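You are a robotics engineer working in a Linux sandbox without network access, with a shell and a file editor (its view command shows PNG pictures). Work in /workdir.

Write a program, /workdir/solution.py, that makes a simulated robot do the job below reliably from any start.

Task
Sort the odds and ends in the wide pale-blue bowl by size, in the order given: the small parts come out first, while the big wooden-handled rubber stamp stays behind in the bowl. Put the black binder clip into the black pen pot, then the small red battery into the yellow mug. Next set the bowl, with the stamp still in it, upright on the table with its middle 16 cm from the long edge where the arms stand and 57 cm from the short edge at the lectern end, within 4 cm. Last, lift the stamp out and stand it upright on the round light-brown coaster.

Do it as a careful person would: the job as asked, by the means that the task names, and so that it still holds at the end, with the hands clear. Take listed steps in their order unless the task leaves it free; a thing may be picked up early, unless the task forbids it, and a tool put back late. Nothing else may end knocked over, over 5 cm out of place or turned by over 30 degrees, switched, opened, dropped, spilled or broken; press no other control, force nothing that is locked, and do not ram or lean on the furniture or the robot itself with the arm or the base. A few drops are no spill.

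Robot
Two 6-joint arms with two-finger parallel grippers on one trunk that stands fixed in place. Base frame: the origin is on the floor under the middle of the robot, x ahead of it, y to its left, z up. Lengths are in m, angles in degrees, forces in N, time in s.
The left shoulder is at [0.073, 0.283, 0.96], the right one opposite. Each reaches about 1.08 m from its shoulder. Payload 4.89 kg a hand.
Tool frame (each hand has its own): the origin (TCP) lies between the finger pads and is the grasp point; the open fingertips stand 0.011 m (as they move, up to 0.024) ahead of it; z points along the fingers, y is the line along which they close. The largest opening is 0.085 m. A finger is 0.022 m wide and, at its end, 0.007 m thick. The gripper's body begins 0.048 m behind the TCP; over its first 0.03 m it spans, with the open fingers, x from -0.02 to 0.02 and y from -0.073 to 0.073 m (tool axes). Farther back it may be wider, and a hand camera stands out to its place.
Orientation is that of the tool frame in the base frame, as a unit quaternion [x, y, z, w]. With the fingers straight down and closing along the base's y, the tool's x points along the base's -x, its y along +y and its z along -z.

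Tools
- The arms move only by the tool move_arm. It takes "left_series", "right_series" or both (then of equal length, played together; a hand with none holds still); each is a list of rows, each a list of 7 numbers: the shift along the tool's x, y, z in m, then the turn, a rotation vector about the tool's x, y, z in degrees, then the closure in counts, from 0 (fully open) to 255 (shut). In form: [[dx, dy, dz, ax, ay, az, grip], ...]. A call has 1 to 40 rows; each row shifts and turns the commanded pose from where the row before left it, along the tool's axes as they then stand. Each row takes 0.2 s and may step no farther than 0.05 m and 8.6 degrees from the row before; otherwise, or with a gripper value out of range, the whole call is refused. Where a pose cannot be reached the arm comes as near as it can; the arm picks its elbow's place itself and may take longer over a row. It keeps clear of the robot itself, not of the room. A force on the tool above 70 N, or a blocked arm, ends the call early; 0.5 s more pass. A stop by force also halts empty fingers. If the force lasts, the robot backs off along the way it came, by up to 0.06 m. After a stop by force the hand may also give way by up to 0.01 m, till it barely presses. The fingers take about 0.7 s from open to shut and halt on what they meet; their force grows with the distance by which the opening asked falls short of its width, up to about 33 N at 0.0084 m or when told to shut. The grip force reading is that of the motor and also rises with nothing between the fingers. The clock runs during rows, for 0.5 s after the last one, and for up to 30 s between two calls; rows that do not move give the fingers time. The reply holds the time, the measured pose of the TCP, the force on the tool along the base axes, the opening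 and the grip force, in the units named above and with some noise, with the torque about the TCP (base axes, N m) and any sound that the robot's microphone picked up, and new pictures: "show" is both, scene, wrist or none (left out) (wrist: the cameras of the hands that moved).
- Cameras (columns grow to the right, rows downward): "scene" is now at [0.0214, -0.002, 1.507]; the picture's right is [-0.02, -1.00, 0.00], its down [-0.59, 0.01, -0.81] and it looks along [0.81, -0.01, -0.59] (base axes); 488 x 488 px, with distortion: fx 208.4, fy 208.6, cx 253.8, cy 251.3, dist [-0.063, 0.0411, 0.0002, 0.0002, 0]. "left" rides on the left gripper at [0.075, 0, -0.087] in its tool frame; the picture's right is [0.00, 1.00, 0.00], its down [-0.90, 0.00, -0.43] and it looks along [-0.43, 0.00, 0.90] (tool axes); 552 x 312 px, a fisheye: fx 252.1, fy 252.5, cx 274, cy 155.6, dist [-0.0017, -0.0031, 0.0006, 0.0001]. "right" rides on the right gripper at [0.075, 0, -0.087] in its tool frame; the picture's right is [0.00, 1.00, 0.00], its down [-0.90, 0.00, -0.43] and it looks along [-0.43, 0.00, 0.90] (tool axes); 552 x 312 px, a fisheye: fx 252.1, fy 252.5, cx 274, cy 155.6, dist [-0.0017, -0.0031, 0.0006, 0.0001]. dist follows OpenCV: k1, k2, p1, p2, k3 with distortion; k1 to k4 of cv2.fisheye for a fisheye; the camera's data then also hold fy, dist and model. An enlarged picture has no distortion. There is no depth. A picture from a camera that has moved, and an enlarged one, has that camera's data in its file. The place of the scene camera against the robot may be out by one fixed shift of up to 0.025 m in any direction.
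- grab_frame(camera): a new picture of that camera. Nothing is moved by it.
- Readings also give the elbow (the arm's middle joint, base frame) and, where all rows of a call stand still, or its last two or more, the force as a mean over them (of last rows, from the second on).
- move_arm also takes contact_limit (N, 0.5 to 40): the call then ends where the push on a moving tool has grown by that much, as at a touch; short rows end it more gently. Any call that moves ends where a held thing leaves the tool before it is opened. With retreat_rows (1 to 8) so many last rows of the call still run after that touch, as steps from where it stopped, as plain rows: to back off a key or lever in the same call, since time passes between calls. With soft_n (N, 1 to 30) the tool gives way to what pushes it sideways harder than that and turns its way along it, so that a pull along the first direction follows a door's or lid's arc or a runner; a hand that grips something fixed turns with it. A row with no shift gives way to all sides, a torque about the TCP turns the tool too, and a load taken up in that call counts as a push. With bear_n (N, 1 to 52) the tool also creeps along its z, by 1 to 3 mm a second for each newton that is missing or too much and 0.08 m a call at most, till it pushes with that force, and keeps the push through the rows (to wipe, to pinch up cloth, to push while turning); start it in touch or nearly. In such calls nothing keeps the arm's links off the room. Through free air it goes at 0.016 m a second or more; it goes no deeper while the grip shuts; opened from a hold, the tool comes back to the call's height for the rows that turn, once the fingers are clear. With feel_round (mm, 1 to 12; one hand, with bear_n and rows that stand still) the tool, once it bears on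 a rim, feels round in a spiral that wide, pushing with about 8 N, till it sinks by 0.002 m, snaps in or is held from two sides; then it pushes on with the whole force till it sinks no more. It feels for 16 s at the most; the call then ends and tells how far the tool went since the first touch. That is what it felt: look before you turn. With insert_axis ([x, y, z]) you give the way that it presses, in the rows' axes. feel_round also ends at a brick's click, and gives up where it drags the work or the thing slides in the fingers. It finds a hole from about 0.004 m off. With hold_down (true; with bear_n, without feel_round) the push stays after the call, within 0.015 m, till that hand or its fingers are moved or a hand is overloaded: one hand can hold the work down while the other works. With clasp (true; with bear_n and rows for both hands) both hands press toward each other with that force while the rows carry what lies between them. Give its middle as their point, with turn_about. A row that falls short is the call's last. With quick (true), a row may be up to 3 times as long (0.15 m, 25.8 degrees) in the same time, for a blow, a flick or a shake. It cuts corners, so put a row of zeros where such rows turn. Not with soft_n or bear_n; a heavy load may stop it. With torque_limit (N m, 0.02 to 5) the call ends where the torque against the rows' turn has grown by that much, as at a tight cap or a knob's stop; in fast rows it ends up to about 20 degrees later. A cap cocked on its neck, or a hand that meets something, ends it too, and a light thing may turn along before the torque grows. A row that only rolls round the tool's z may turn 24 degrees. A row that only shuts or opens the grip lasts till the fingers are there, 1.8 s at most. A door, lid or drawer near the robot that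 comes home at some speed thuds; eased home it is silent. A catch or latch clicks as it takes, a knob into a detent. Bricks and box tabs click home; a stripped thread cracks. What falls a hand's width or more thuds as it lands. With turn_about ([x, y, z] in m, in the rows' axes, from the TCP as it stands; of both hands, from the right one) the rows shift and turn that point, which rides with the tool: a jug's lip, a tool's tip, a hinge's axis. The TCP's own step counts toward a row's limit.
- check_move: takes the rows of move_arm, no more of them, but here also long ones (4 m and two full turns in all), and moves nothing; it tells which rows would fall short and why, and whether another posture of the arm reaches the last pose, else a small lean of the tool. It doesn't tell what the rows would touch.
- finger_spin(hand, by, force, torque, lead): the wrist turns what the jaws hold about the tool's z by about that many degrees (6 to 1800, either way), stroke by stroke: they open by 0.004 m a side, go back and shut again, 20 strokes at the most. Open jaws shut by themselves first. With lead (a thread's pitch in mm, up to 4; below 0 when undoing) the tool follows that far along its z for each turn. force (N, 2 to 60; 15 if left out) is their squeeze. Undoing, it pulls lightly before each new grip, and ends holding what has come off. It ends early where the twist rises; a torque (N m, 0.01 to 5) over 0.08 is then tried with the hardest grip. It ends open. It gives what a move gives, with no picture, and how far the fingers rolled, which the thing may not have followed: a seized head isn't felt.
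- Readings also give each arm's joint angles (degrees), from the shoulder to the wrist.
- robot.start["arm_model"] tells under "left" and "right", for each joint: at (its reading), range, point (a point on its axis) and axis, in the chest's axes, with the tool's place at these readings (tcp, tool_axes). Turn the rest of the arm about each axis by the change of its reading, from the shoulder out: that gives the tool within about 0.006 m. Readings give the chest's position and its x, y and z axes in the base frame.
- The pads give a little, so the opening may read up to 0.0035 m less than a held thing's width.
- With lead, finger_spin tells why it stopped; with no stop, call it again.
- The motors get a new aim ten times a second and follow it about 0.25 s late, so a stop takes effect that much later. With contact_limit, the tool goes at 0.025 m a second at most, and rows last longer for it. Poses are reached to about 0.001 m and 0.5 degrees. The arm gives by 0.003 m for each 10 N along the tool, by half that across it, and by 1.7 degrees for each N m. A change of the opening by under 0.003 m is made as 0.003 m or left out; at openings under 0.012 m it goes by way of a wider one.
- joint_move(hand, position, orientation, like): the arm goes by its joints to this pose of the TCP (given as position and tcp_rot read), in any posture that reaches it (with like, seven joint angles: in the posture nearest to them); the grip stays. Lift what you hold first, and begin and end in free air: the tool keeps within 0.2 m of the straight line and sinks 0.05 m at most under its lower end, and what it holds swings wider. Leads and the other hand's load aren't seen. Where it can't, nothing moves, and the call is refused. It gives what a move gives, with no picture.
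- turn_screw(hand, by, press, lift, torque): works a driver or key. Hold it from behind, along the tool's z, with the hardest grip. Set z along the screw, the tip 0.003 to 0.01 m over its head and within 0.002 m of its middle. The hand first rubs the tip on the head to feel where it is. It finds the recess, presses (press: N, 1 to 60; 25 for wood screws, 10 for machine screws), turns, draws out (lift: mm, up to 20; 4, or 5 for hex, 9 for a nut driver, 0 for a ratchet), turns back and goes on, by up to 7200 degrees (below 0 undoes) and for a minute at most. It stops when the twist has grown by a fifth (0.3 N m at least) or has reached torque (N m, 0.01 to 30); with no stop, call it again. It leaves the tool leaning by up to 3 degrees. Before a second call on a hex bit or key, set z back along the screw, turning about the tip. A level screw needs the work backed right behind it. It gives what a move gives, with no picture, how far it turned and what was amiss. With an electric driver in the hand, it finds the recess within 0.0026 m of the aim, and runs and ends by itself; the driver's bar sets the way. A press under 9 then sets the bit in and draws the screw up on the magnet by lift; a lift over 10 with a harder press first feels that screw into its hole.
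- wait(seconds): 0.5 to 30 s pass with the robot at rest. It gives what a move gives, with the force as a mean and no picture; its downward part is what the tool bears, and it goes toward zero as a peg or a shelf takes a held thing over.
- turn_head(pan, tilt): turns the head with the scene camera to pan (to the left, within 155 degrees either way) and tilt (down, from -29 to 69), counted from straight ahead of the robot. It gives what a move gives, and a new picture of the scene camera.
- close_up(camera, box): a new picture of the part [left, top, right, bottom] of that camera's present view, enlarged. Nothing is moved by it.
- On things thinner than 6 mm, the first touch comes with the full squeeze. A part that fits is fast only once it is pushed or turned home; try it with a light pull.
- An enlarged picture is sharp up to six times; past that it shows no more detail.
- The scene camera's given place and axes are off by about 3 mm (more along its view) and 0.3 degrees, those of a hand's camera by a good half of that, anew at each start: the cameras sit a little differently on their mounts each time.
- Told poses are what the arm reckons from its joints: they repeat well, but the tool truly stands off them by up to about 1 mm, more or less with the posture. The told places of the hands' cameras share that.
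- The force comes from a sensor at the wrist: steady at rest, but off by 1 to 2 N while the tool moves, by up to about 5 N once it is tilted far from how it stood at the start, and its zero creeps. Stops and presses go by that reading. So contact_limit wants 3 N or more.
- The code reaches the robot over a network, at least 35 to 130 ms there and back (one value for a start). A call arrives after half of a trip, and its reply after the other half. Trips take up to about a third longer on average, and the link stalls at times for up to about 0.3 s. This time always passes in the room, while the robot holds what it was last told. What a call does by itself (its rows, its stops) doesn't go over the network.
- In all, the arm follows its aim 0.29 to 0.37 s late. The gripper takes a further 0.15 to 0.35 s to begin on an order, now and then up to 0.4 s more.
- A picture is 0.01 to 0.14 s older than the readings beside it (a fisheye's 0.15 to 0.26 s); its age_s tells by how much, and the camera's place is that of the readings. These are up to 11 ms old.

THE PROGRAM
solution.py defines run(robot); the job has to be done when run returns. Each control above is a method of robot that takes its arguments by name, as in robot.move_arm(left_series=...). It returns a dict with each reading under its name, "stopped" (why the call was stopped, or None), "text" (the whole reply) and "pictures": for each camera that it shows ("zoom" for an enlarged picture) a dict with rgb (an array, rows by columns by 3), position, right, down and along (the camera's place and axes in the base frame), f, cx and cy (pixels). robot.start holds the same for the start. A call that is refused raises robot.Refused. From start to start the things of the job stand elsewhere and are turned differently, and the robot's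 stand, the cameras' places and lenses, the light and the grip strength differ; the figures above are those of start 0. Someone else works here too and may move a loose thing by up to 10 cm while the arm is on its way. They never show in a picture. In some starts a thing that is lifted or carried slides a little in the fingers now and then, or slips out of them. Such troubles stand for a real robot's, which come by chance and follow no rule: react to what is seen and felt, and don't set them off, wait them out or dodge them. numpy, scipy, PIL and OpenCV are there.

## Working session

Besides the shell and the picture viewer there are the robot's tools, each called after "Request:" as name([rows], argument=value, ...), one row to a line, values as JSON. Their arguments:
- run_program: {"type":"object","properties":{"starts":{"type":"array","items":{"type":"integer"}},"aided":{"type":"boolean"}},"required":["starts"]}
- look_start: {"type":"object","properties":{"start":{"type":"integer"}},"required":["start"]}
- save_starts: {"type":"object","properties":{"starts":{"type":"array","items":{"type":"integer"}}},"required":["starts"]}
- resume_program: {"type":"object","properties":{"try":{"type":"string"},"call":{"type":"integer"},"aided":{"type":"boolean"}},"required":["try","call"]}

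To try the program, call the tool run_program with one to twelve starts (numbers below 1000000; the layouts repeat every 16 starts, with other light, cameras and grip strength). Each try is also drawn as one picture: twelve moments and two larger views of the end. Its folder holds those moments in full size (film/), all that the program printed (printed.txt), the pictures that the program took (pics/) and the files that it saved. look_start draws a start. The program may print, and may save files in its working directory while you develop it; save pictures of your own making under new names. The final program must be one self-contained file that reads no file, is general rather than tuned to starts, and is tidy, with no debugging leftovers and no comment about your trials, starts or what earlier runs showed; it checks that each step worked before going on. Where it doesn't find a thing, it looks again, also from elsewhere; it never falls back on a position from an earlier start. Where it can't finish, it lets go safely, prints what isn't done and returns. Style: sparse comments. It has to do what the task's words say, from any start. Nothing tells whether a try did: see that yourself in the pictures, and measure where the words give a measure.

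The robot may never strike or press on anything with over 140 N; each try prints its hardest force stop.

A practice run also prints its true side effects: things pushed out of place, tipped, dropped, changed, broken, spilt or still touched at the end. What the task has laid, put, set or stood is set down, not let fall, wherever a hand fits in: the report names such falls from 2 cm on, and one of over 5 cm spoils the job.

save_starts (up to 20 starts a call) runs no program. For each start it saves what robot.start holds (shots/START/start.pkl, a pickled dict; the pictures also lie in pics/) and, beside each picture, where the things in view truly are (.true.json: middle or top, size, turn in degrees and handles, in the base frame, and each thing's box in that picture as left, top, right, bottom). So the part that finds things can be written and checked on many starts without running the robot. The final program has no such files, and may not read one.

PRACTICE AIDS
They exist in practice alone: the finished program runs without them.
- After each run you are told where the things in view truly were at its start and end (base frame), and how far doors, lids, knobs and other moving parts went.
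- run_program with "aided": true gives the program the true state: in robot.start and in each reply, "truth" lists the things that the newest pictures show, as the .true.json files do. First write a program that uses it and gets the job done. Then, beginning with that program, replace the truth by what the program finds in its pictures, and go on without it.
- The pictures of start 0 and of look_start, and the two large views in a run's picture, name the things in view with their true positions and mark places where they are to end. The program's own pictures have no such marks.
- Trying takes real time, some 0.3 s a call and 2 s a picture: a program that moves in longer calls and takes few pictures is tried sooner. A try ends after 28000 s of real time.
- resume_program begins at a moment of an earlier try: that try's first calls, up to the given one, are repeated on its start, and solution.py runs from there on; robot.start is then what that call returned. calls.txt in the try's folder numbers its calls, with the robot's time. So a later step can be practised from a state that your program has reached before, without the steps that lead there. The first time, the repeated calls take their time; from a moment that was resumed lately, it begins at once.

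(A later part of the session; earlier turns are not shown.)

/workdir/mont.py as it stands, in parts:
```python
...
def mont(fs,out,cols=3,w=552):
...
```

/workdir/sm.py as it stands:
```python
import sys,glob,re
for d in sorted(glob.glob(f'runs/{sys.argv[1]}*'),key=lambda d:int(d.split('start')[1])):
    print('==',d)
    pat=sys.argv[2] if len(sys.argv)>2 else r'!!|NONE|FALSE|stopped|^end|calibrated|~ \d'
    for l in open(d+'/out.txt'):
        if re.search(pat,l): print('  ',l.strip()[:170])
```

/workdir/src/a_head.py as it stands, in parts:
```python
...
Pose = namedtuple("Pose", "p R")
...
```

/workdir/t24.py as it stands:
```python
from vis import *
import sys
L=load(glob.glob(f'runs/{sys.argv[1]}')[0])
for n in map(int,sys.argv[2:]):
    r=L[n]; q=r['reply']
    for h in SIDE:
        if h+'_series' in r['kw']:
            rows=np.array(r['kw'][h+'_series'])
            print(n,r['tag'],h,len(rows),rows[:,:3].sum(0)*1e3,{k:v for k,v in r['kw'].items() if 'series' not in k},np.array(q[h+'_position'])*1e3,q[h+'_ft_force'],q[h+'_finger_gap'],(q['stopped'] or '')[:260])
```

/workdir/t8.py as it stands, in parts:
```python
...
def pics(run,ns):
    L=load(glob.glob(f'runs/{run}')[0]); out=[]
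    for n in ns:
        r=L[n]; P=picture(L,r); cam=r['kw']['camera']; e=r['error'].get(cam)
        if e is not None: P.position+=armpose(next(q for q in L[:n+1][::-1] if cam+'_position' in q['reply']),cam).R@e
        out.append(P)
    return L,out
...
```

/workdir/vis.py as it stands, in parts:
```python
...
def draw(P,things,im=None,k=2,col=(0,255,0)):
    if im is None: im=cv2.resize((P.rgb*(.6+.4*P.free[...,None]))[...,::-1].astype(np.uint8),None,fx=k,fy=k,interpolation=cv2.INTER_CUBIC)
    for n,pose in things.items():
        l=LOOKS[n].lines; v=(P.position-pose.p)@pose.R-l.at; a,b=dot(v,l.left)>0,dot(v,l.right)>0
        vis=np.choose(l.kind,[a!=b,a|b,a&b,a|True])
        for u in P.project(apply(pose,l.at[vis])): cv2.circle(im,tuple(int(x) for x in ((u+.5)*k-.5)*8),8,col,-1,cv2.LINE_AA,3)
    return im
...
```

Request:
run_program(starts=[1,2,4,5,13,14], aided=true)

```text
start 1: the program ran to its end; ended at 578 s after 183 calls; force stops 0; side effects: none; picture: runs/018_start1/film.png
truly, at the start (base frame, m): binder clip middle [0.85, 0.038, 0.762], turned -1.0 degrees; pen pot middle [0.936, 0.223, 0.799], turned -140.0 degrees; rechargeable cell middle [0.841, -0.016, 0.761], turned 0.0 degrees; mug middle [0.777, -0.301, 0.797], turned -142.0 degrees; rinsing bowl middle [0.85, 0.0, 0.783], turned 0.0 degrees; meeting table top [0.94, -0.243, 0.75], turned 0.0 degrees; rubber stamp middle [0.881, -0.005, 0.792], turned 0.0 degrees; coaster middle [1.032, 0.036, 0.753], turned 173.0 degrees; water glass middle [0.71, 0.43, 0.81], turned 0.0 degrees
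truly, at the end (base frame, m): binder clip middle [0.816, -0.014, 0.756], turned -174.0 degrees; pen pot middle [0.936, 0.223, 0.799], turned -140.0 degrees; rechargeable cell middle [0.845, -0.015, 0.761], turned 1.0 degrees; mug middle [0.777, -0.301, 0.797], turned -142.0 degrees; rinsing bowl middle [0.852, 0.0, 0.783], turned 0.0 degrees; meeting table top [0.94, -0.243, 0.75], turned 0.0 degrees; rubber stamp middle [0.883, -0.005, 0.792], turned 0.0 degrees; coaster middle [1.032, 0.036, 0.753], turned 173.0 degrees; water glass middle [0.71, 0.43, 0.81], turned 0.0 degrees
truly, parts that move: phone stopwatch key slides from 0 (shut) to 1 (open) mm: -0 at the start, -0 to -0 on the way, -0 at the end; speech length dial turns from 0 (shut) to 180 (open) degrees: 0 at the start, 0 to 0 on the way, 0 at the end; timer power switch slides from 0 (shut) to 12 (open) mm: 0 at the start, 0 to 0 on the way, 0 at the end
Stopped: the clip could not be moved.
Not done: the binder clip is not in the pen pot; the battery is not in the mug; the bowl is not in its place; the stamp does not stand on the coaster.

start 2: the program ran to its end; ended at 258 s after 91 calls; force stops 0; side effects: none; picture: runs/018_start2/film.png
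truly, at the start (base frame, m): binder clip middle [0.8, 0.088, 0.762], turned -1.0 degrees; pen pot middle [0.968, 0.235, 0.799], turned -48.0 degrees; rechargeable cell middle [0.791, 0.034, 0.761], turned 0.0 degrees; mug middle [0.644, -0.323, 0.797], turned -44.0 degrees; rinsing bowl middle [0.8, 0.05, 0.783], turned 0.0 degrees; meeting table top [0.89, -0.192, 0.75], turned 0.0 degrees; rubber stamp middle [0.831, 0.045, 0.792], turned 0.0 degrees; coaster middle [0.97, 0.101, 0.753], turned 71.0 degrees; water glass middle [0.66, 0.48, 0.81], turned 0.0 degrees
truly, at the end (base frame, m): binder clip middle [0.824, 0.095, 0.756], turned -128.0 degrees; pen pot middle [0.968, 0.235, 0.799], turned -48.0 degrees; rechargeable cell middle [0.793, 0.038, 0.761], turned -1.0 degrees; mug middle [0.644, -0.323, 0.797], turned -44.0 degrees; rinsing bowl middle [0.802, 0.053, 0.783], turned -1.0 degrees; meeting table top [0.89, -0.192, 0.75], turned 0.0 degrees; rubber stamp middle [0.833, 0.047, 0.792], turned 0.0 degrees; coaster middle [0.97, 0.101, 0.753], turned 71.0 degrees; water glass middle [0.66, 0.48, 0.81], turned 0.0 degrees; agenda middle [0.66, 0.632, 0.75], its own corners [[0.562, 0.549, 0.751], [0.771, 0.567, 0.75], [0.758, 0.715, 0.75], [0.549, 0.697, 0.75]], 100% lying open
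truly, parts that move: phone stopwatch key slides from 0 (shut) to 1 (open) mm: -0 at the start, -0 to -0 on the way, -0 at the end; speech length dial turns from 0 (shut) to 180 (open) degrees: 0 at the start, 0 to 0 on the way, 0 at the end; start and stop key slides from 0 (shut) to 2 (open) mm: -0 at the start, -0 to -0 on the way, -0 at the end; reset key slides from 0 (shut) to 2 (open) mm: -0 at the start, -0 to -0 on the way, -0 at the end; timer power switch slides from 0 (shut) to 12 (open) mm: 0 at the start, 0 to 0 on the way, 0 at the end
Stopped: the clip could not be moved.
Not done: the binder clip is not in the pen pot; the battery is not in the mug; the bowl is not in its place; the stamp does not stand on the coaster.

start 4: the program ran to its end; ended at 504 s after 156 calls; force stops 0; side effects: none; picture: runs/018_start4/film.png
truly, at the start (base frame, m): binder clip middle [0.8, 0.088, 0.762], turned -1.0 degrees; pen pot middle [0.857, 0.442, 0.799], turned -100.0 degrees; rechargeable cell middle [0.791, 0.034, 0.761], turned 0.0 degrees; mug middle [0.643, -0.114, 0.797], turned -145.0 degrees; rinsing bowl middle [0.8, 0.05, 0.783], turned 0.0 degrees; meeting table top [0.89, -0.192, 0.75], turned 0.0 degrees; rubber stamp middle [0.831, 0.045, 0.792], turned 0.0 degrees; coaster middle [0.99, 0.055, 0.753], turned 0.0 degrees; water glass middle [0.66, 0.48, 0.81], turned 0.0 degrees
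truly, at the end (base frame, m): binder clip middle [0.778, 0.086, 0.762], turned 101.0 degrees; pen pot middle [0.857, 0.442, 0.799], turned -100.0 degrees; rechargeable cell middle [0.791, 0.034, 0.761], turned 0.0 degrees; mug middle [0.643, -0.114, 0.797], turned -145.0 degrees; rinsing bowl middle [0.8, 0.05, 0.783], turned 0.0 degrees; meeting table top [0.89, -0.192, 0.75], turned 0.0 degrees; rubber stamp middle [0.831, 0.045, 0.792], turned 0.0 degrees; coaster middle [0.99, 0.055, 0.753], turned 0.0 degrees; water glass middle [0.66, 0.48, 0.81], turned 0.0 degrees; agenda middle [0.66, 0.632, 0.75], its own corners [[0.562, 0.549, 0.751], [0.771, 0.567, 0.75], [0.758, 0.715, 0.75], [0.549, 0.697, 0.75]], 100% lying open
truly, parts that move: phone stopwatch key slides from 0 (shut) to 1 (open) mm: -0 at the start, -0 to -0 on the way, -0 at the end; speech length dial turns from 0 (shut) to 180 (open) degrees: 0 at the start, 0 to 0 on the way, 0 at the end; start and stop key slides from 0 (shut) to 2 (open) mm: -0 at the start, -0 to -0 on the way, -0 at the end; reset key slides from 0 (shut) to 2 (open) mm: -0 at the start, -0 to -0 on the way, -0 at the end; timer power switch slides from 0 (shut) to 12 (open) mm: 0 at the start, 0 to 0 on the way, 0 at the end
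Stopped: the clip could not be moved.
Not done: the binder clip is not in the pen pot; the battery is not in the mug; the bowl is not in its place; the stamp does not stand on the coaster.

start 5: the program ran to its end; ended at 447 s after 178 calls; force stops 0; side effects: none; picture: runs/018_start5/film.png
truly, at the start (base frame, m): binder clip middle [0.75, 0.138, 0.762], turned -1.0 degrees; pen pot middle [0.852, 0.378, 0.799], turned -176.0 degrees; rechargeable cell middle [0.741, 0.084, 0.761], turned 0.0 degrees; mug middle [0.535, -0.025, 0.797], turned 114.0 degrees; rinsing bowl middle [0.75, 0.1, 0.783], turned 0.0 degrees; meeting table top [0.84, -0.143, 0.75], turned 0.0 degrees; rubber stamp middle [0.781, 0.095, 0.792], turned 0.0 degrees; coaster middle [0.938, 0.244, 0.753], turned -81.0 degrees; water glass middle [0.61, 0.53, 0.81], turned 0.0 degrees
truly, at the end (base frame, m): binder clip middle [0.864, 0.39, 0.779], turned 127.0 degrees; pen pot middle [0.852, 0.378, 0.799], turned -176.0 degrees; rechargeable cell middle [0.544, -0.049, 0.764], turned 71.0 degrees; mug middle [0.535, -0.025, 0.797], turned 114.0 degrees; rinsing bowl middle [0.753, 0.098, 0.783], turned 1.0 degrees; meeting table top [0.84, -0.143, 0.75], turned 0.0 degrees; rubber stamp middle [0.746, 0.126, 0.792], turned 0.0 degrees; coaster middle [0.938, 0.244, 0.753], turned -81.0 degrees; water glass middle [0.61, 0.53, 0.81], turned 0.0 degrees; bell plunger middle [0.6, -0.75, 0.809], slid to -0.0 (shut 0.0, open 0.006); agenda middle [0.61, 0.682, 0.75], its own corners [[0.512, 0.599, 0.751], [0.721, 0.617, 0.75], [0.708, 0.765, 0.75], [0.499, 0.747, 0.75]], 100% lying open
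truly, parts that move: bell plunger slides from 0 (shut) to 6 (open) mm: -0 at the start, -0 to -0 on the way, -0 at the end; phone stopwatch key slides from 0 (shut) to 1 (open) mm: -0 at the start, -0 to -0 on the way, -0 at the end; speech length dial turns from 0 (shut) to 180 (open) degrees: 0 at the start, 0 to 0 on the way, 0 at the end; start and stop key slides from 0 (shut) to 2 (open) mm: -0 at the start, -0 to -0 on the way, -0 at the end; timer power switch slides from 0 (shut) to 12 (open) mm: 0 at the start, 0 to 0 on the way, 0 at the end
Not done: the bowl is not in its place; the stamp does not stand on the coaster.

start 13: the program ran to its end; ended at 672 s after 234 calls; force stops 0; side effects: none; picture: runs/018_start13/film.png
truly, at the start (base frame, m): binder clip middle [0.8, 0.088, 0.762], turned -1.0 degrees; pen pot middle [0.891, 0.395, 0.799], turned -112.0 degrees; rechargeable cell middle [0.791, 0.034, 0.761], turned 0.0 degrees; mug middle [0.732, -0.161, 0.797], turned 18.0 degrees; rinsing bowl middle [0.8, 0.05, 0.783], turned 0.0 degrees; meeting table top [0.89, -0.192, 0.75], turned 0.0 degrees; rubber stamp middle [0.831, 0.045, 0.792], turned 0.0 degrees; coaster middle [0.987, 0.168, 0.753], turned -97.0 degrees; water glass middle [0.66, 0.48, 0.81], turned 0.0 degrees; agenda middle [0.66, 0.632, 0.75], its own corners [[0.562, 0.549, 0.751], [0.771, 0.567, 0.75], [0.758, 0.715, 0.75], [0.549, 0.697, 0.75]], 100% lying open
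truly, at the end (base frame, m): binder clip middle [0.883, 0.398, 0.762], turned 98.0 degrees; pen pot middle [0.891, 0.395, 0.799], turned -112.0 degrees; rechargeable cell middle [0.717, -0.169, 0.764], turned 70.0 degrees; mug middle [0.732, -0.161, 0.797], turned 18.0 degrees; rinsing bowl middle [0.811, 0.045, 0.783], turned 3.0 degrees; meeting table top [0.89, -0.192, 0.75], turned 0.0 degrees; rubber stamp middle [0.796, 0.059, 0.792], turned 4.0 degrees; coaster middle [0.987, 0.168, 0.753], turned -97.0 degrees; water glass middle [0.66, 0.48, 0.81], turned 0.0 degrees; agenda middle [0.66, 0.632, 0.75], its own corners [[0.562, 0.549, 0.751], [0.771, 0.567, 0.75], [0.758, 0.715, 0.75], [0.549, 0.697, 0.75]], 100% lying open
truly, parts that move: phone stopwatch key slides from 0 (shut) to 1 (open) mm: -0 at the start, -0 to -0 on the way, -0 at the end; speech length dial turns from 0 (shut) to 180 (open) degrees: 0 at the start, 0 to 0 on the way, 0 at the end; start and stop key slides from 0 (shut) to 2 (open) mm: -0 at the start, -0 to -0 on the way, -0 at the end; timer power switch slides from 0 (shut) to 12 (open) mm: 0 at the start, 0 to 0 on the way, 0 at the end; reset key slides from 0 (shut) to 2 (open) mm: -0 at the start, -0 to -0 on the way, -0 at the end
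Not done: the bowl is not in its place; the stamp does not stand on the coaster.

start 14: the program ran to its end; ended at 240 s after 99 calls; force stops 0; side effects: none; picture: runs/018_start14/film.png
truly, at the start (base frame, m): binder clip middle [0.85, 0.038, 0.762], turned -1.0 degrees; pen pot middle [0.822, 0.39, 0.799], turned 33.0 degrees; rechargeable cell middle [0.841, -0.016, 0.761], turned 0.0 degrees; mug middle [0.756, -0.377, 0.797], turned 97.0 degrees; rinsing bowl middle [0.85, 0.0, 0.783], turned 0.0 degrees; meeting table top [0.94, -0.243, 0.75], turned 0.0 degrees; rubber stamp middle [0.881, -0.005, 0.792], turned 0.0 degrees; coaster middle [0.982, 0.171, 0.753], turned -40.0 degrees; water glass middle [0.71, 0.43, 0.81], turned 0.0 degrees; tall glass middle [0.93, -0.25, 0.825], turned 0.0 degrees; agenda middle [0.71, 0.582, 0.75], its own corners [[0.612, 0.499, 0.751], [0.821, 0.517, 0.75], [0.808, 0.665, 0.75], [0.599, 0.647, 0.75]], 100% lying open
truly, at the end (base frame, m): binder clip middle [0.81, 0.02, 0.779], turned 28.0 degrees; pen pot middle [0.822, 0.39, 0.799], turned 33.0 degrees; rechargeable cell middle [0.842, -0.016, 0.761], turned 0.0 degrees; mug middle [0.756, -0.377, 0.797], turned 97.0 degrees; rinsing bowl middle [0.851, 0.0, 0.783], turned 0.0 degrees; meeting table top [0.94, -0.243, 0.75], turned 0.0 degrees; rubber stamp middle [0.882, -0.005, 0.792], turned 0.0 degrees; coaster middle [0.982, 0.171, 0.753], turned -40.0 degrees; water glass middle [0.71, 0.43, 0.81], turned 0.0 degrees
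truly, parts that move: phone stopwatch key slides from 0 (shut) to 1 (open) mm: -0 at the start, -0 to -0 on the way, -0 at the end; speech length dial turns from 0 (shut) to 180 (open) degrees: 0 at the start, 0 to 0 on the way, 0 at the end; start and stop key slides from 0 (shut) to 2 (open) mm: -0 at the start, -0 to -0 on the way, -0 at the end; timer power switch slides from 0 (shut) to 12 (open) mm: 0 at the start, 0 to 0 on the way, 0 at the end; reset key slides from 0 (shut) to 2 (open) mm: -0 at the start, -0 to -0 on the way, -0 at the end
Stopped: the clip is not to be seen.
Not done: the binder clip is not in the pen pot; the battery is not in the mug; the bowl is not in its place; the stamp does not stand on the coaster.
```

```bash
cd /workdir && python sm.py 018 'choose|FAULT|!!|FALSE|^end|left the|truth (clip|battery|bowl|stamp)|shut' | grep -v '0\.8[5-9][0-9]*\] -\?[0-9.]* [0-9]* call' | cut -c1-125
```

```text
== runs/018_start1
   -> choose clip pot left score 6.4/-0.2 at [0.851, 0.034, 0.78] z [-0.0, -0.14, -0.99] w 0.032 cpu 1.4
   shut 0.0321
   FAULT drop clip [837.2, -24.6, 875.0]
   ~ truth clip [0.836, -0.019, 0.857] -> [0.815, -0.013, 0.756] -175.0 166 call 28
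   -> choose clip pot left score -5.5/-10.3 at [0.818, 0.013, 0.784] z [-0.12, -0.35, -0.93] w 0.015 cpu 1.0
   -> choose clip bowl NONE cpu 2.2
   -> choose drag clip right score 7.0/7.0 z [0.0, 0.0, -1.0] by [5.2, 29.5, 0.0] lift -0.0012 cpu 5.8
   -> unmoved right FALSE cpu 0.1
   !! push  Setback
   -> choose clip pot left score -5.6/-10.4 at [0.818, 0.013, 0.784] z [-0.12, -0.35, -0.93] w 0.015 cpu 1.0
   -> choose clip bowl NONE cpu 2.2
   -> choose drag clip right score 7.0/7.0 z [0.0, 0.0, -1.0] by [5.2, 29.5, 0.0] lift -0.0012 cpu 5.4
   -> choose clip pot left score -5.9/-10.6 at [0.818, 0.013, 0.784] z [-0.12, -0.35, -0.93] w 0.015 cpu 1.0
   -> choose clip bowl NONE cpu 2.1
   -> choose drag clip right score 6.6/6.5 z [0.15, -0.17, -0.98] by [5.2, 29.5, 0.0] lift -0.0012 cpu 5.3
   -> choose clip pot left score -5.6/-10.4 at [0.818, 0.013, 0.784] z [-0.12, -0.35, -0.93] w 0.015 cpu 1.0
   -> choose clip bowl NONE cpu 2.1
   -> choose drag clip right score 7.0/7.1 z [0.0, 0.0, -1.0] by [5.2, 29.5, 0.0] lift -0.0012 cpu 4.9
   -> choose clip pot left score -5.8/-10.5 at [0.818, 0.013, 0.784] z [-0.12, -0.35, -0.93] w 0.015 cpu 0.9
   -> choose clip bowl NONE cpu 2.0
   -> choose drag clip right score 6.6/6.5 z [0.15, -0.17, -0.98] by [5.2, 29.5, 0.0] lift -0.0012 cpu 4.7
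   -> choose clip pot left score -5.8/-10.5 at [0.819, 0.013, 0.784] z [-0.12, -0.35, -0.93] w 0.015 cpu 0.9
   -> choose clip bowl NONE cpu 2.0
   -> choose drag clip right score 7.0/7.0 z [0.0, 0.0, -1.0] by [5.2, 29.5, 0.0] lift -0.0012 cpu 4.9
   -> choose clip pot left score -5.3/-10.1 at [0.818, 0.013, 0.784] z [-0.11, -0.35, -0.93] w 0.015 cpu 1.3
   -> choose clip bowl NONE cpu 2.2
   -> choose drag clip right score 6.6/6.6 z [0.15, -0.16, -0.98] by [5.2, 29.5, 0.0] lift -0.0012 cpu 5.1
   -> choose clip pot left score -5.4/-10.2 at [0.819, 0.013, 0.784] z [-0.11, -0.35, -0.93] w 0.015 cpu 1.3
   -> choose clip bowl NONE cpu 2.2
   -> choose drag clip right score 7.0/7.2 z [0.0, 0.0, -1.0] by [5.2, 29.5, 0.0] lift -0.0012 cpu 5.4
   -> choose clip pot left score -5.4/-10.2 at [0.819, 0.013, 0.784] z [-0.11, -0.35, -0.93] w 0.015 cpu 1.3
   -> choose clip bowl NONE cpu 2.3
   -> choose drag clip right score 6.6/6.8 z [0.15, -0.16, -0.98] by [5.2, 29.5, 0.0] lift -0.0012 cpu 5.0
   -> choose clip pot left score -5.4/-10.1 at [0.82, 0.012, 0.784] z [-0.11, -0.35, -0.93] w 0.015 cpu 1.2
   -> choose clip bowl NONE cpu 2.1
   -> choose drag clip right score 7.0/7.2 z [0.0, 0.0, -1.0] by [5.2, 29.5, 0.0] lift -0.0012 cpu 4.6
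   -> unmoved right FALSE cpu 0.1
   !! push  Setback
   end t 577.5 calls 183 cpu 133
== runs/018_start2
   -> choose clip pot left score 6.5/-0.7 at [0.801, 0.082, 0.78] z [-0.0, -0.14, -0.99] w 0.032 cpu 1.3
   shut 0.032
   FAULT drop clip [848.7, 80.2, 875.0]
   ~ truth clip [0.848, 0.071, 0.859] -> [0.824, 0.098, 0.77] -143.0 161 call 28
   -> choose clip pot NONE cpu 1.1
   -> choose clip bowl NONE cpu 3.4
   -> choose drag clip left score 6.6/11.8 z [0.22, -0.0, -0.98] by [-30.0, 0.0, 0.0] lift -0.0012 cpu 3.4
   ~ truth clip [0.825, 0.098, 0.769] -> [0.821, 0.093, 0.756] -127.0 166 call 40
   -> choose clip pot left score -4.9/-12.1 at [0.811, 0.093, 0.785] z [0.07, 0.3, -0.95] w 0.015 cpu 1.0
   -> choose clip bowl NONE cpu 2.1
   shut 0.0
   !! take clip Setback
   -> choose clip pot NONE cpu 0.8
   -> choose clip bowl NONE cpu 1.9
   -> choose clip pot NONE cpu 0.8
   -> choose clip bowl NONE cpu 1.9
   -> choose clip pot NONE cpu 0.8
   -> choose clip bowl NONE cpu 1.9
   -> choose clip pot NONE cpu 0.9
   -> choose clip bowl NONE cpu 1.9
   -> choose clip pot NONE cpu 0.8
   -> choose clip bowl NONE cpu 2.0
   -> choose clip pot NONE cpu 0.8
   -> choose clip bowl NONE cpu 1.8
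   -> choose clip pot NONE cpu 0.8
   -> choose clip bowl NONE cpu 1.9
   -> choose clip pot NONE cpu 0.8
   -> choose clip bowl NONE cpu 1.7
   end t 257.5 calls 91 cpu 86
== runs/018_start4
   -> choose clip pot left score 6.4/0.4 at [0.798, 0.086, 0.78] z [0.0, -0.14, -0.99] w 0.032 cpu 1.5
   shut 0.0318
   FAULT drop clip [780.6, 70.7, 875.0]
   ~ truth clip [0.778, 0.073, 0.858] -> [0.778, 0.086, 0.762] 101.0 0 call 26
   -> choose clip pot left score -1.3/-6.9 at [0.768, 0.078, 0.785] z [-0.12, 0.26, -0.96] w 0.015 cpu 1.5
   -> choose clip bowl NONE cpu 5.0
   -> choose drag clip left score 6.9/3.9 z [0.0, 0.0, -1.0] by [-7.5, -13.0, 0.0] lift -0.0012 cpu 3.9
   -> choose clip pot left score -1.4/-7.0 at [0.769, 0.079, 0.785] z [-0.12, 0.26, -0.96] w 0.015 cpu 1.5
   -> choose clip bowl NONE cpu 5.1
   -> choose drag clip right score 6.6/3.7 z [0.1, 0.2, -0.98] by [-7.5, -13.0, 0.0] lift -0.0012 cpu 3.9
   -> unmoved right FALSE cpu 0.1
   !! push  Setback
   -> choose clip pot left score -1.6/-7.1 at [0.768, 0.079, 0.785] z [-0.12, 0.26, -0.96] w 0.015 cpu 1.6
   -> choose clip bowl NONE cpu 4.8
   -> choose drag clip right score 6.6/3.8 z [0.1, 0.2, -0.98] by [-7.5, -13.0, 0.0] lift -0.0012 cpu 3.9
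   -> unmoved right FALSE cpu 0.1
   !! push  Setback
   -> choose clip pot left score -1.4/-7.0 at [0.768, 0.079, 0.785] z [-0.12, 0.26, -0.96] w 0.015 cpu 1.6
   -> choose clip bowl NONE cpu 4.9
   -> choose drag clip right score 6.6/3.8 z [0.1, 0.2, -0.98] by [-7.5, -13.0, 0.0] lift -0.0012 cpu 3.6
   -> unmoved right FALSE cpu 0.1
   !! push  Setback
   -> choose clip pot left score -1.4/-7.0 at [0.769, 0.079, 0.785] z [-0.12, 0.26, -0.96] w 0.015 cpu 1.4
   -> choose clip bowl NONE cpu 4.5
   -> choose drag clip right score 6.6/3.8 z [0.1, 0.2, -0.98] by [-7.5, -13.0, 0.0] lift -0.0012 cpu 3.5
   -> unmoved right FALSE cpu 0.1
   !! push  Setback
   -> choose clip pot left score -1.5/-7.1 at [0.768, 0.079, 0.785] z [-0.12, 0.26, -0.96] w 0.015 cpu 1.3
   -> choose clip bowl NONE cpu 4.4
   -> choose drag clip right score 6.6/3.8 z [0.1, 0.2, -0.98] by [-7.5, -13.0, 0.0] lift -0.0012 cpu 3.4
   -> unmoved right FALSE cpu 0.1
   !! push  Setback
   -> choose clip pot left score -1.4/-7.0 at [0.768, 0.079, 0.785] z [-0.12, 0.26, -0.96] w 0.015 cpu 1.4
   -> choose clip bowl NONE cpu 4.6
   -> choose drag clip right score 6.6/3.8 z [0.1, 0.2, -0.98] by [-7.5, -13.0, 0.0] lift -0.0012 cpu 3.6
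   -> unmoved right FALSE cpu 0.1
   !! push  Setback
   -> choose clip pot left score -1.4/-7.0 at [0.769, 0.079, 0.785] z [-0.12, 0.26, -0.96] w 0.015 cpu 1.4
   -> choose clip bowl NONE cpu 4.6
   -> choose drag clip right score 6.6/3.8 z [0.1, 0.2, -0.98] by [-7.5, -13.0, 0.0] lift -0.0012 cpu 3.6
   -> unmoved right FALSE cpu 0.1
   !! push  Setback
   -> choose clip pot left score -1.5/-7.1 at [0.768, 0.079, 0.785] z [-0.12, 0.26, -0.96] w 0.015 cpu 1.4
   -> choose clip bowl NONE cpu 4.7
   -> choose drag clip right score 6.6/3.8 z [0.1, 0.2, -0.98] by [-7.5, -13.0, 0.0] lift -0.0012 cpu 3.5
   -> unmoved right FALSE cpu 0.1
   !! push  Setback
   -> choose clip pot left score -1.3/-6.9 at [0.768, 0.079, 0.785] z [-0.12, 0.26, -0.96] w 0.015 cpu 1.5
   -> choose clip bowl NONE cpu 4.8
   -> choose drag clip right score 6.6/3.7 z [0.1, 0.2, -0.98] by [-7.5, -13.0, 0.0] lift -0.0012 cpu 3.6
   -> unmoved right FALSE cpu 0.1
   !! push  Setback
   end t 504.4 calls 156 cpu 148
== runs/018_start5
   -> choose clip pot left score 6.5/0.4 at [0.751, 0.133, 0.78] z [0.0, -0.07, -1.0] w 0.032 cpu 1.7
   shut 0.032
   FAULT drop clip [739.7, 86.2, 875.0]
   ~ truth clip [0.735, 0.084, 0.857] -> [0.718, 0.077, 0.77] 107.0 17 call 26
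   -> choose clip pot left score 4.0/-2.5 at [0.726, 0.085, 0.787] z [0.02, -0.31, -0.95] w 0.032 cpu 1.6
   shut 0.0348
   FAULT drop clip [717.5, 93.3, 875.0]
   ~ truth clip [0.716, 0.083, 0.857] -> [0.719, 0.12, 0.762] 172.0 0 call 40
   -> choose clip pot left score -2.7/-8.8 at [0.726, 0.129, 0.785] z [-0.22, -0.04, -0.98] w 0.032 cpu 1.6
   -> choose clip bowl NONE cpu 2.8
   -> choose drag clip left score 6.9/8.5 z [0.01, 0.09, -1.0] by [14.1, -5.1, 0.0] lift -0.0012 cpu 7.4
   ~ truth clip [0.719, 0.121, 0.762] -> [0.73, 0.118, 0.762] 170.0 0 call 52
   -> choose clip pot left score 3.6/-3.4 at [0.739, 0.134, 0.785] z [-0.22, -0.03, -0.98] w 0.032 cpu 1.7
   shut 0.0336
   -> unmoved left FALSE cpu 0.1
   ~ truth clip [0.846, 0.372, 0.888] -> [0.806, 0.302, 0.915] 144.0 13 call 67
   ~ truth clip [0.848, 0.373, 0.888] -> [0.848, 0.373, 0.809] 141.0 30 call 70
   ~ truth clip [0.848, 0.373, 0.809] -> [0.866, 0.392, 0.78] 127.0 105 call 71
   ~ truth clip [0.866, 0.392, 0.78] -> [0.864, 0.39, 0.779] 127.0 97 call 72
   -> choose battery mug left score 4.7/-0.8 at [0.745, 0.062, 0.781] z [0.0, 0.07, -1.0] w 0.014 cpu 2.3
   shut 0.0144
   ~ truth battery [0.745, 0.084, 0.761] -> [0.742, 0.068, 0.761] -3.0 90 call 88
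   ~ stopped 88 stopped in row 6 (left hand): the held thing left the tool; the commanded pose is now the measured one
   !! take battery Lost
   -> choose battery mug left score 6.3/1.2 at [0.744, 0.061, 0.782] z [-0.07, 0.07, -1.0] w 0.014 cpu 2.4
   shut 0.0144
   ~ truth battery [0.742, 0.068, 0.761] -> [0.734, 0.064, 0.761] 7.0 90 call 101
   ~ stopped 101 stopped in row 6 (left hand): the held thing left the tool; the commanded pose is now the measured one
   !! take battery Lost
   -> choose battery mug left score 3.4/-1.4 at [0.741, 0.058, 0.784] z [-0.22, 0.11, -0.97] w 0.014 cpu 2.2
   shut 0.014
   ~ truth battery [0.759, 0.053, 0.859] -> [0.773, 0.072, 0.761] -90.0 90 call 115
   ~ stopped 115 stopped in row 4 (left hand): the held thing left the tool; the commanded pose is now the measured one
   -> choose battery mug NONE cpu 1.0
   -> choose battery bowl NONE cpu 2.6
   -> choose drag stamp left score 7.0/18.4 z [-0.25, 0.07, -0.97] by [-38.3, 32.1, 0.0] lift 0.004 cpu 5.9
   shut 0.0296
   ~ truth stamp [0.785, 0.095, 0.795] -> [0.747, 0.127, 0.797] 0.0 0 call 128
   ~ truth stamp [0.747, 0.127, 0.797] -> [0.746, 0.127, 0.793] 0.0 0 call 129
   -> choose battery mug left score 6.0/1.1 at [0.778, 0.075, 0.783] z [-0.14, -0.14, -0.98] w 0.014 cpu 1.9
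   shut 0.0144
   FAULT drop battery [735.1, 98.4, 875.0]
   ~ truth battery [0.732, 0.098, 0.852] -> [0.762, 0.092, 0.761] 83.0 90 call 144
   -> choose battery mug left score -0.1/-5.2 at [0.787, 0.086, 0.783] z [-0.12, 0.15, -0.98] w 0.014 cpu 1.7
   -> choose battery bowl left score -1.1/1.0 at [0.774, 0.086, 0.784] z [-0.04, 0.21, -0.98] w 0.014 cpu 9.1
   -> choose drag battery left score 5.2/12.4 z [-0.26, 0.12, -0.96] by [-2.6, -14.8, 0.0] lift -0.0012 cpu 11.5
   ~ truth battery [0.762, 0.092, 0.761] -> [0.758, 0.073, 0.761] 83.0 90 call 156
   -> choose battery mug left score 5.7/0.9 at [0.77, 0.074, 0.784] z [-0.22, -0.11, -0.97] w 0.014 cpu 1.8
   shut 0.0144
   ~ truth battery [0.542, -0.04, 0.881] -> [0.541, -0.04, 0.803] 66.0 102 call 171
   ~ truth battery [0.541, -0.04, 0.803] -> [0.543, -0.051, 0.764] 71.0 90 call 172
   end t 446.9 calls 178 cpu 99
== runs/018_start13
   -> choose clip pot left score 6.5/0.4 at [0.801, 0.084, 0.78] z [0.0, -0.07, -1.0] w 0.032 cpu 1.5
   shut 0.032
   FAULT drop clip [755.7, 20.7, 875.0]
   ~ truth clip [0.752, 0.016, 0.857] -> [0.772, 0.04, 0.779] 128.0 97 call 29
   -> choose clip pot left score 5.3/1.5 at [0.765, 0.036, 0.807] z [0.0, 0.0, -1.0] w 0.015 cpu 2.4
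   shut 0.0144
   ~ truth clip [0.772, 0.041, 0.851] -> [0.812, 0.058, 0.847] 129.0 97 call 68
   ~ truth stamp [0.831, 0.045, 0.792] -> [0.837, 0.045, 0.796] -1.0 8 call 68
   FAULT drop clip [805.4, 53.4, 875.0]
   ~ truth clip [0.812, 0.058, 0.847] -> [0.766, 0.075, 0.767] 89.0 28 call 69
   ~ truth stamp [0.837, 0.045, 0.796] -> [0.831, 0.046, 0.792] -1.0 0 call 69
   -> choose clip pot NONE cpu 0.6
   -> choose clip bowl NONE cpu 1.0
   -> choose drag clip left score 7.0/8.1 z [0.0, 0.0, -1.0] by [2.6, -14.8, 0.0] lift -0.0012 cpu 3.3
   ~ truth clip [0.766, 0.075, 0.767] -> [0.767, 0.074, 0.763] 97.0 1 call 79
   ~ truth clip [0.768, 0.074, 0.762] -> [0.771, 0.057, 0.762] 97.0 0 call 81
   ~ truth battery [0.792, 0.034, 0.761] -> [0.792, 0.018, 0.761] 1.0 90 call 81
   -> choose clip pot left score 5.2/-0.6 at [0.761, 0.054, 0.782] z [-0.01, 0.07, -1.0] w 0.015 cpu 1.5
   shut 0.0144
   ~ truth clip [0.89, 0.389, 0.888] -> [0.89, 0.389, 0.812] 110.0 10 call 96
   ~ truth clip [0.89, 0.389, 0.812] -> [0.883, 0.398, 0.762] 98.0 0 call 97
   -> choose battery mug right score 6.3/1.3 at [0.795, 0.01, 0.782] z [-0.07, 0.07, -1.0] w 0.014 cpu 1.9
   shut 0.0144
   FAULT drop battery [783.8, 61.6, 875.0]
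   ~ truth battery [0.786, 0.058, 0.853] -> [0.749, 0.06, 0.761] 168.0 90 call 117
   -> choose battery mug NONE cpu 1.1
   -> choose battery bowl NONE cpu 2.5
   -> choose drag battery right score 2.2/8.6 z [-0.2, 0.31, -0.93] by [23.0, -19.3, 0.0] lift -0.0012 cpu 12.7
   -> choose battery mug NONE cpu 0.5
   -> choose battery bowl NONE cpu 0.8
   -> choose drag battery right score 1.2/3.5 z [-0.33, 0.55, -0.77] by [14.1, -5.1, 0.0] lift -0.0012 cpu 7.8
   ~ truth battery [0.749, 0.061, 0.761] -> [0.754, 0.055, 0.761] 170.0 90 call 141
   ~ truth bowl [0.802, 0.051, 0.783] -> [0.806, 0.046, 0.783] 3.0 0 call 141
   ~ truth stamp [0.833, 0.046, 0.792] -> [0.837, 0.043, 0.792] 3.0 0 call 141
   -> choose battery mug NONE cpu 1.2
   -> choose battery bowl NONE cpu 2.7
   -> choose drag battery right score 1.9/7.6 z [-0.21, 0.3, -0.93] by [38.3, -32.1, 0.0] lift -0.0012 cpu 14.4
   -> choose battery mug NONE cpu 0.6
   -> choose battery bowl NONE cpu 1.1
   -> choose drag battery right score 0.8/4.7 z [-0.28, 0.43, -0.86] by [28.2, -10.3, 0.0] lift -0.0012 cpu 7.9
   ~ truth battery [0.757, 0.054, 0.761] -> [0.762, 0.052, 0.761] -9.0 90 call 165
   -> choose battery mug NONE cpu 1.1
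   -> choose battery bowl NONE cpu 2.8
   -> choose drag battery right score 2.8/10.1 z [-0.13, 0.29, -0.95] by [23.0, -19.3, 0.0] lift -0.0012 cpu 13.5
   ~ truth battery [0.763, 0.053, 0.761] -> [0.778, 0.04, 0.761] -161.0 90 call 177
   -> choose battery mug left score 5.5/-1.5 at [0.78, 0.051, 0.783] z [-0.09, -0.18, -0.98] w 0.014 cpu 1.8
   shut 0.0144
   FAULT drop battery [852.8, 6.6, 875.0]
   ~ truth battery [0.855, 0.011, 0.853] -> [0.835, 0.02, 0.761] -86.0 90 call 192
   -> choose battery mug NONE cpu 1.0
   -> choose battery bowl NONE cpu 2.6
   -> choose drag stamp right score 7.0/17.8 z [0.4, 0.14, -0.91] by [-47.0, 17.1, 0.0] lift 0.004 cpu 4.8
   ~ truth battery [0.835, 0.02, 0.761] -> [0.835, 0.007, 0.761] 97.0 90 call 205
   shut 0.0296
   ~ truth stamp [0.843, 0.042, 0.793] -> [0.843, 0.042, 0.796] 4.0 1 call 206
   ~ truth stamp [0.843, 0.042, 0.796] -> [0.796, 0.059, 0.796] 4.0 1 call 207
   ~ truth stamp [0.796, 0.059, 0.796] -> [0.796, 0.059, 0.793] 4.0 0 call 208
   -> choose battery mug left score 3.1/-4.0 at [0.834, 0.014, 0.784] z [0.03, -0.27, -0.96] w 0.014 cpu 1.5
   shut 0.014
   ~ truth battery [0.717, -0.169, 0.878] -> [0.717, -0.169, 0.804] 70.0 90 call 226
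   ~ truth battery [0.717, -0.169, 0.804] -> [0.717, -0.169, 0.764] 70.0 90 call 227
   end t 672.3 calls 234 cpu 152
== runs/018_start14
   -> choose clip pot left score 6.5/0.3 at [0.852, 0.034, 0.78] z [0.0, -0.07, -1.0] w 0.032 cpu 1.4
   shut 0.032
   FAULT drop clip [855.9, 54.1, 875.0]
   ~ truth clip [0.854, 0.059, 0.858] -> [0.874, 0.028, 0.779] -12.0 97 call 28
   -> choose clip pot left score 4.9/1.0 at [0.875, 0.032, 0.807] z [0.03, -0.22, -0.98] w 0.015 cpu 2.0
   -> unmoved left FALSE cpu 0.1
   !! take clip Setback
   -> choose clip pot left score 5.0/1.1 at [0.876, 0.031, 0.801] z [0.03, -0.15, -0.99] w 0.015 cpu 1.7
   ~ truth clip [0.874, 0.028, 0.779] -> [0.877, 0.027, 0.78] -11.0 97 call 47
   shut 0.0143
   FAULT drop clip [806.3, 29.8, 875.0]
   ~ truth clip [0.807, 0.029, 0.853] -> [0.81, 0.02, 0.779] 28.0 97 call 50
   end t 240.2 calls 99 cpu 45
```

```bash
cd /workdir && grep -A22 "FAULT drop clip \[806" runs/018_start14/out.txt | cut -c1-130; grep -B3 -m2 "unmoved right FALSE" runs/018_start4/out.txt | cut -c1-130;  grep -B3 -m2 "unmoved right FALSE" runs/018_start1/out.txt | cut -c1-130; cat > t26.py <<'E'
from t8 import *
import sys
ims=[]
for a in sys.argv[1:]:
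    run,n=a.split(':'); L,(P,)=pics(run,[int(n)]); T={k:Pose(*v) for k,v in L[int(n)]['things'].items()}
    ims.append(draw(P,{k:v for k,v in T.items() if k in('bowl','clip')},k=2))
mont(ims,'v/m.png',2,750)
E
grep -n "close_up" runs/018_start14/calls.txt | sed -n 14,22p | cut -c1-80; python t24.py 018_start4 37 38 39 40 41;  python t24.py 018_start1 47 48 49 50 51 52
```

```text
   FAULT drop clip [806.3, 29.8, 875.0]
   ~ truth clip [0.807, 0.029, 0.853] -> [0.81, 0.02, 0.779] 28.0 97 call 50
122.8 #50 fell clip
122.8 #50 back_off 
125.6 #52 look_into_bowl left
125.6 #52 find_round left bowl
       54 bowl ok  0.53 1.00 [0.853, 0.001, 0.75]  err [1.8, 1.3]
       56 bowl ok  0.50 1.00 [0.853, 0.0, 0.75]  err [2.1, 0.2]
       56 stamp ok  0.43 0.90 [0.884, -0.004, 0.754] tilt 0 err [1.7, 0.9, 0.5]
       56 clip NO  0.30 0.89 [0.812, 0.023, 0.767] tilt 101 err [3.8, 1.0, 2.3]
       56 battery ok  0.62 0.61 [0.844, -0.014, 0.761] tilt 0 err [1.7, 1.8, 0.2]
       58 clip NO  0.23 0.97 [0.795, 0.084, 0.758] tilt 0 err [-1.1, 60.8, -20.5]
       58 clip NO  0.21 0.98 [0.77, 0.044, 0.758] tilt 0 err [-27.8, 16.7, -20.5]
       58 clip NO  0.16 0.98 [0.752, 0.01, 0.763] tilt 101 err [-55.9, -9.2, -1.7]
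139.0 #58 look_into left clip pot
139.0 #58 find_round left pot
       60 pot ok  0.70 0.58 [0.824, 0.391, 0.75]  err [1.9, 1.5]
145.1 #60 look_into_bowl left
145.1 #60 find_round left bowl
       62 bowl ok  0.55 1.00 [0.853, 0.001, 0.75]  err [2.2, 1.0]
       64 bowl ok  0.42 1.00 [0.853, 0.0, 0.75]  err [1.8, 0.3]
       64 stamp ok  0.42 0.76 [0.884, -0.005, 0.754] tilt 0 err [1.8, 0.5, 0.5]
       64 clip NO  0.32 0.84 [0.812, 0.023, 0.767] tilt 101 err [3.7, 1.0, 2.3]
    -> choose drag clip right score 6.6/3.7 z [0.1, 0.2, -0.98] by [-7.5, -13.0, 0.0] lift -0.0012 cpu 3.9
111.4 #44 push 
137.3 #47 unmoved right
    -> unmoved right FALSE cpu 0.1
--
    -> choose drag clip right score 6.6/3.8 z [0.1, 0.2, -0.98] by [-7.5, -13.0, 0.0] lift -0.0012 cpu 3.9
154.7 #56 push 
180.0 #59 unmoved right
    -> unmoved right FALSE cpu 0.1
 74.4 #34 push 
100.0 #38 unmoved right
       39 clip ok  0.45 0.95 [0.815, -0.029, 0.762] tilt 0 err [-0.5, -1.4, 6.5]
    -> unmoved right FALSE cpu 0.1
--
527.3 #169 push 
551.5 #173 unmoved right
       174 clip ok  0.44 0.94 [0.818, -0.03, 0.762] tilt 0 err [0.6, -1.7, 6.5]
    -> unmoved right FALSE cpu 0.1
40:40 95.9 s close_up
42:42 99.3 s close_up
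45:45 108.9 s close_up
54:54 129.3 s close_up
56:56 132.7 s close_up
58:58 139.1 s close_up
60:60 145.2 s close_up
62:62 149.3 s close_up
64:64 152.7 s close_up
37 push  left 2 [0.  0.  1.2] {} [790.8  89.5 793.1] [0.1, 0.3, 3.2] 0.0088 
38 push  left 4 [-14.2 -12.7   0. ] {'contact_limit': 8.0} [781.1  73.2 791.4] [-0.8, -0.1, 0.7] 0.0088 
39 back_off  left 9 [ -0.1  -0.1 -88.1] {} [781.2  73.2 880.1] [0.0, 0.2, -0.7] 0.0088 
40 back_off  left 1 [0. 0. 0.] {} [781.2  73.2 880.1] [0.3, 0.0, -0.5] 0.0851 
41 find_round left bowl left 8 [-92.9  -1.1 -39.7] {} [785.6 -20.3 918.4] [-0.3, 0.8, 0.2] 0.0851 
47 push  left 21 [ 511.   -49.6 -291.3] {} [ 418.3  497.1 1102.1] [0.0, -0.6, -0.4] 0.0848 
48 push  left 3 [-1.7  2.9  2.1] {} [ 419.7  499.9 1100. ] [-0.6, -0.6, 0.1] 0.0848 
49 push  right 22 [-410.6  462.5  220.2] {} [816.2 -23.8 879.7] [0.0, -0.2, -0.4] 0.0081 
50 push  right 3 [-0.7 -2.   0.2] {} [816.8 -25.8 879.9] [0.5, 0.3, -0.5] 0.0081 
52 push  right 9 [-0.4  0.  93.9] {'contact_limit': 3.0} [816.6 -25.8 794.5] [-0.6, -0.2, -0.2] 0.0081 stopped in row 9 (right hand): the force on the tool changed by as much as was asked; the commanded pose now lies on the row's line, as far along as the tool got
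```

```bash
cd /workdir && cat > t26.py <<'E'
from t8 import *
import sys
ims=[]
for a in sys.argv[1:]:
    run,n=a.split(':'); L,(P,)=pics(run,[int(n)]); T={k:Pose(*v) for k,v in L[int(n)]['things'].items()}
    ims.append(draw(P,{k:v for k,v in T.items() if k in('bowl','clip')},k=2))
mont(ims,'v/m.png',3,560)
E
grep "close_up" runs/018_start4/calls.txt | sed -n 12,18p; python t26.py 018_start14:54 018_start14:56 018_start14:64 018_start4:48 018_start1:39 018_start1:33; python t24.py 018_start1 53 54 55;  python t24.py 018_start4 36
```

```text
35 94.7 s close_up
42 108.7 s close_up
44 111.5 s close_up
48 137.3 s close_up
54 152.1 s close_up
56 154.8 s close_up
60 180.1 s close_up
53 push  right 2 [-0.  -0.   1.2] {} [816.6 -25.8 794.4] [-0.3, -0.3, 1.8] 0.0081 
54 push  right 5 [-8. 33.  0.] {'contact_limit': 8.0} [822.7   7.8 793.2] [-0.9, -0.7, -0.5] 0.0081 
55 back_off  right 9 [  0.1   0.  -86.3] {} [822.7   7.6 879.3] [-0.9, 0.7, -1.3] 0.0081 
36 push  left 9 [-1.   0.5 93.6] {'contact_limit': 3.0} [790.8  89.5 793.2] [0.1, 0.5, 1.4] 0.0088 stopped in row 9 (left hand): the force on the tool changed by as much as was asked; the commanded pose now lies on the row's line, as far along as the tool gotTraceback (most recent call last):
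  File "/workdir/t26.py", line 5, in <module>
    run,n=a.split(':'); L,(P,)=pics(run,[int(n)]); T={k:Pose(*v) for k,v in L[int(n)]['things'].items()}
                               ~~~~^^^^^^^^^^^^^^
  File "/workdir/t8.py", line 5, in pics
    r=L[n]; P=picture(L,r); cam=r['kw']['camera']; e=r['error'].get(cam)
              ~~~~~~~^^^^^
  File "/workdir/vis.py", line 10, in picture
    cam=rec['kw']['camera']; hid=()
        ~~~~~~~~~^^^^^^^^^^
KeyError: 'camera'
```

View /workdir/v/m.png

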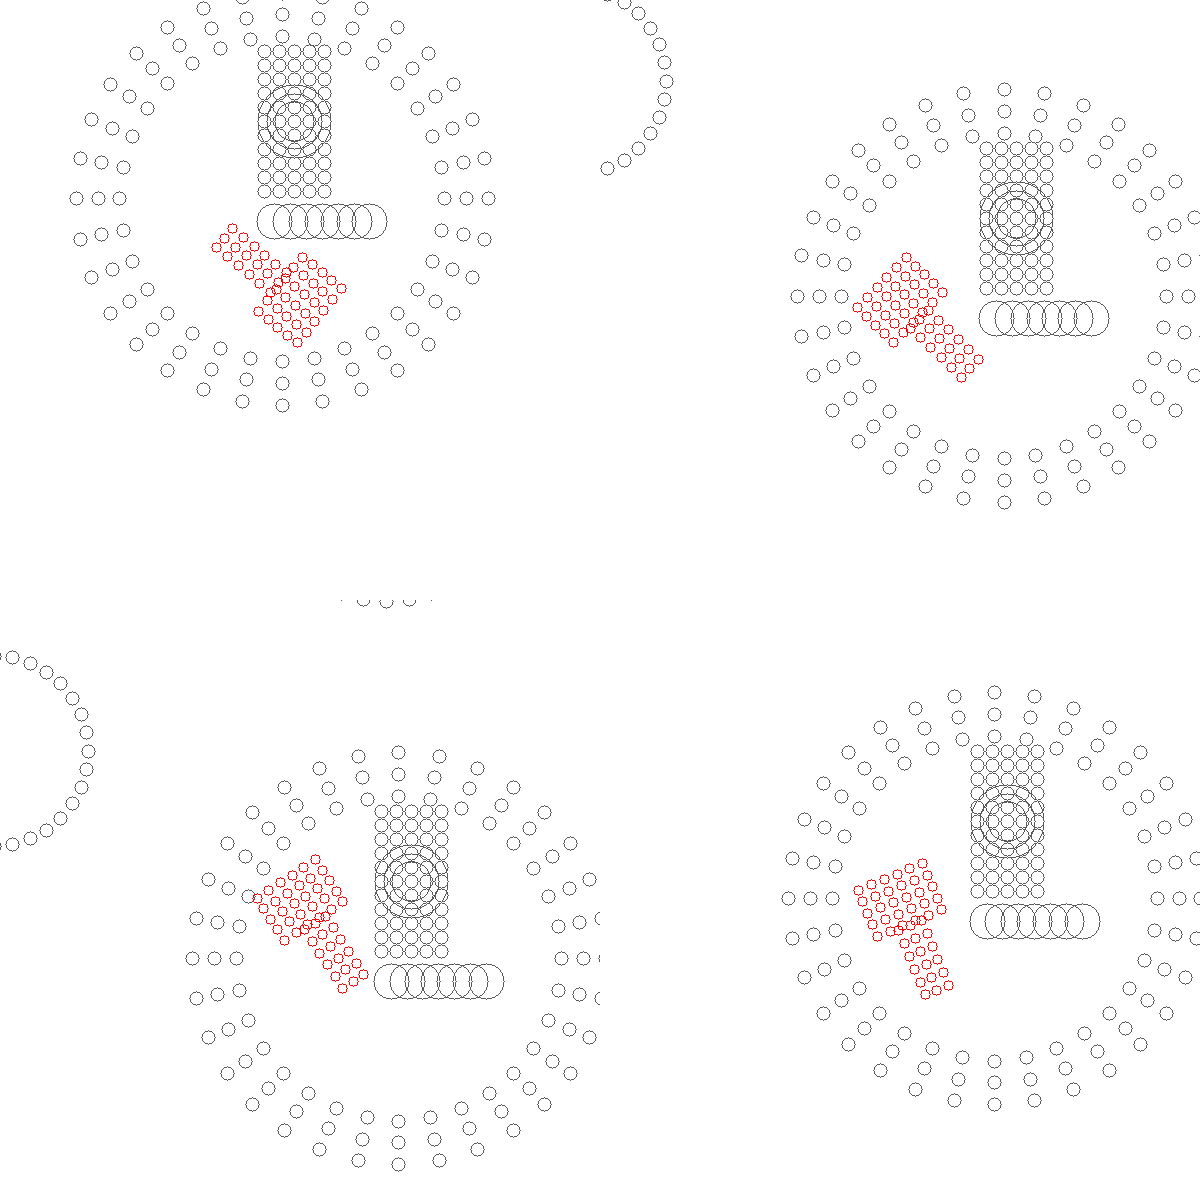

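```bash
cd /workdir && grep "close_up" runs/018_start1/calls.txt | sed -n 10,16p; python t26.py 018_start14:54 018_start14:56 018_start14:64 018_start4:48 018_start1:39 018_start1:34
```

```text
32 71.3 s close_up
34 74.5 s close_up
39 100.1 s close_up
43 112.5 s close_up
45 115.8 s close_up
51 142.1 s close_up
59 164.5 s close_up
```

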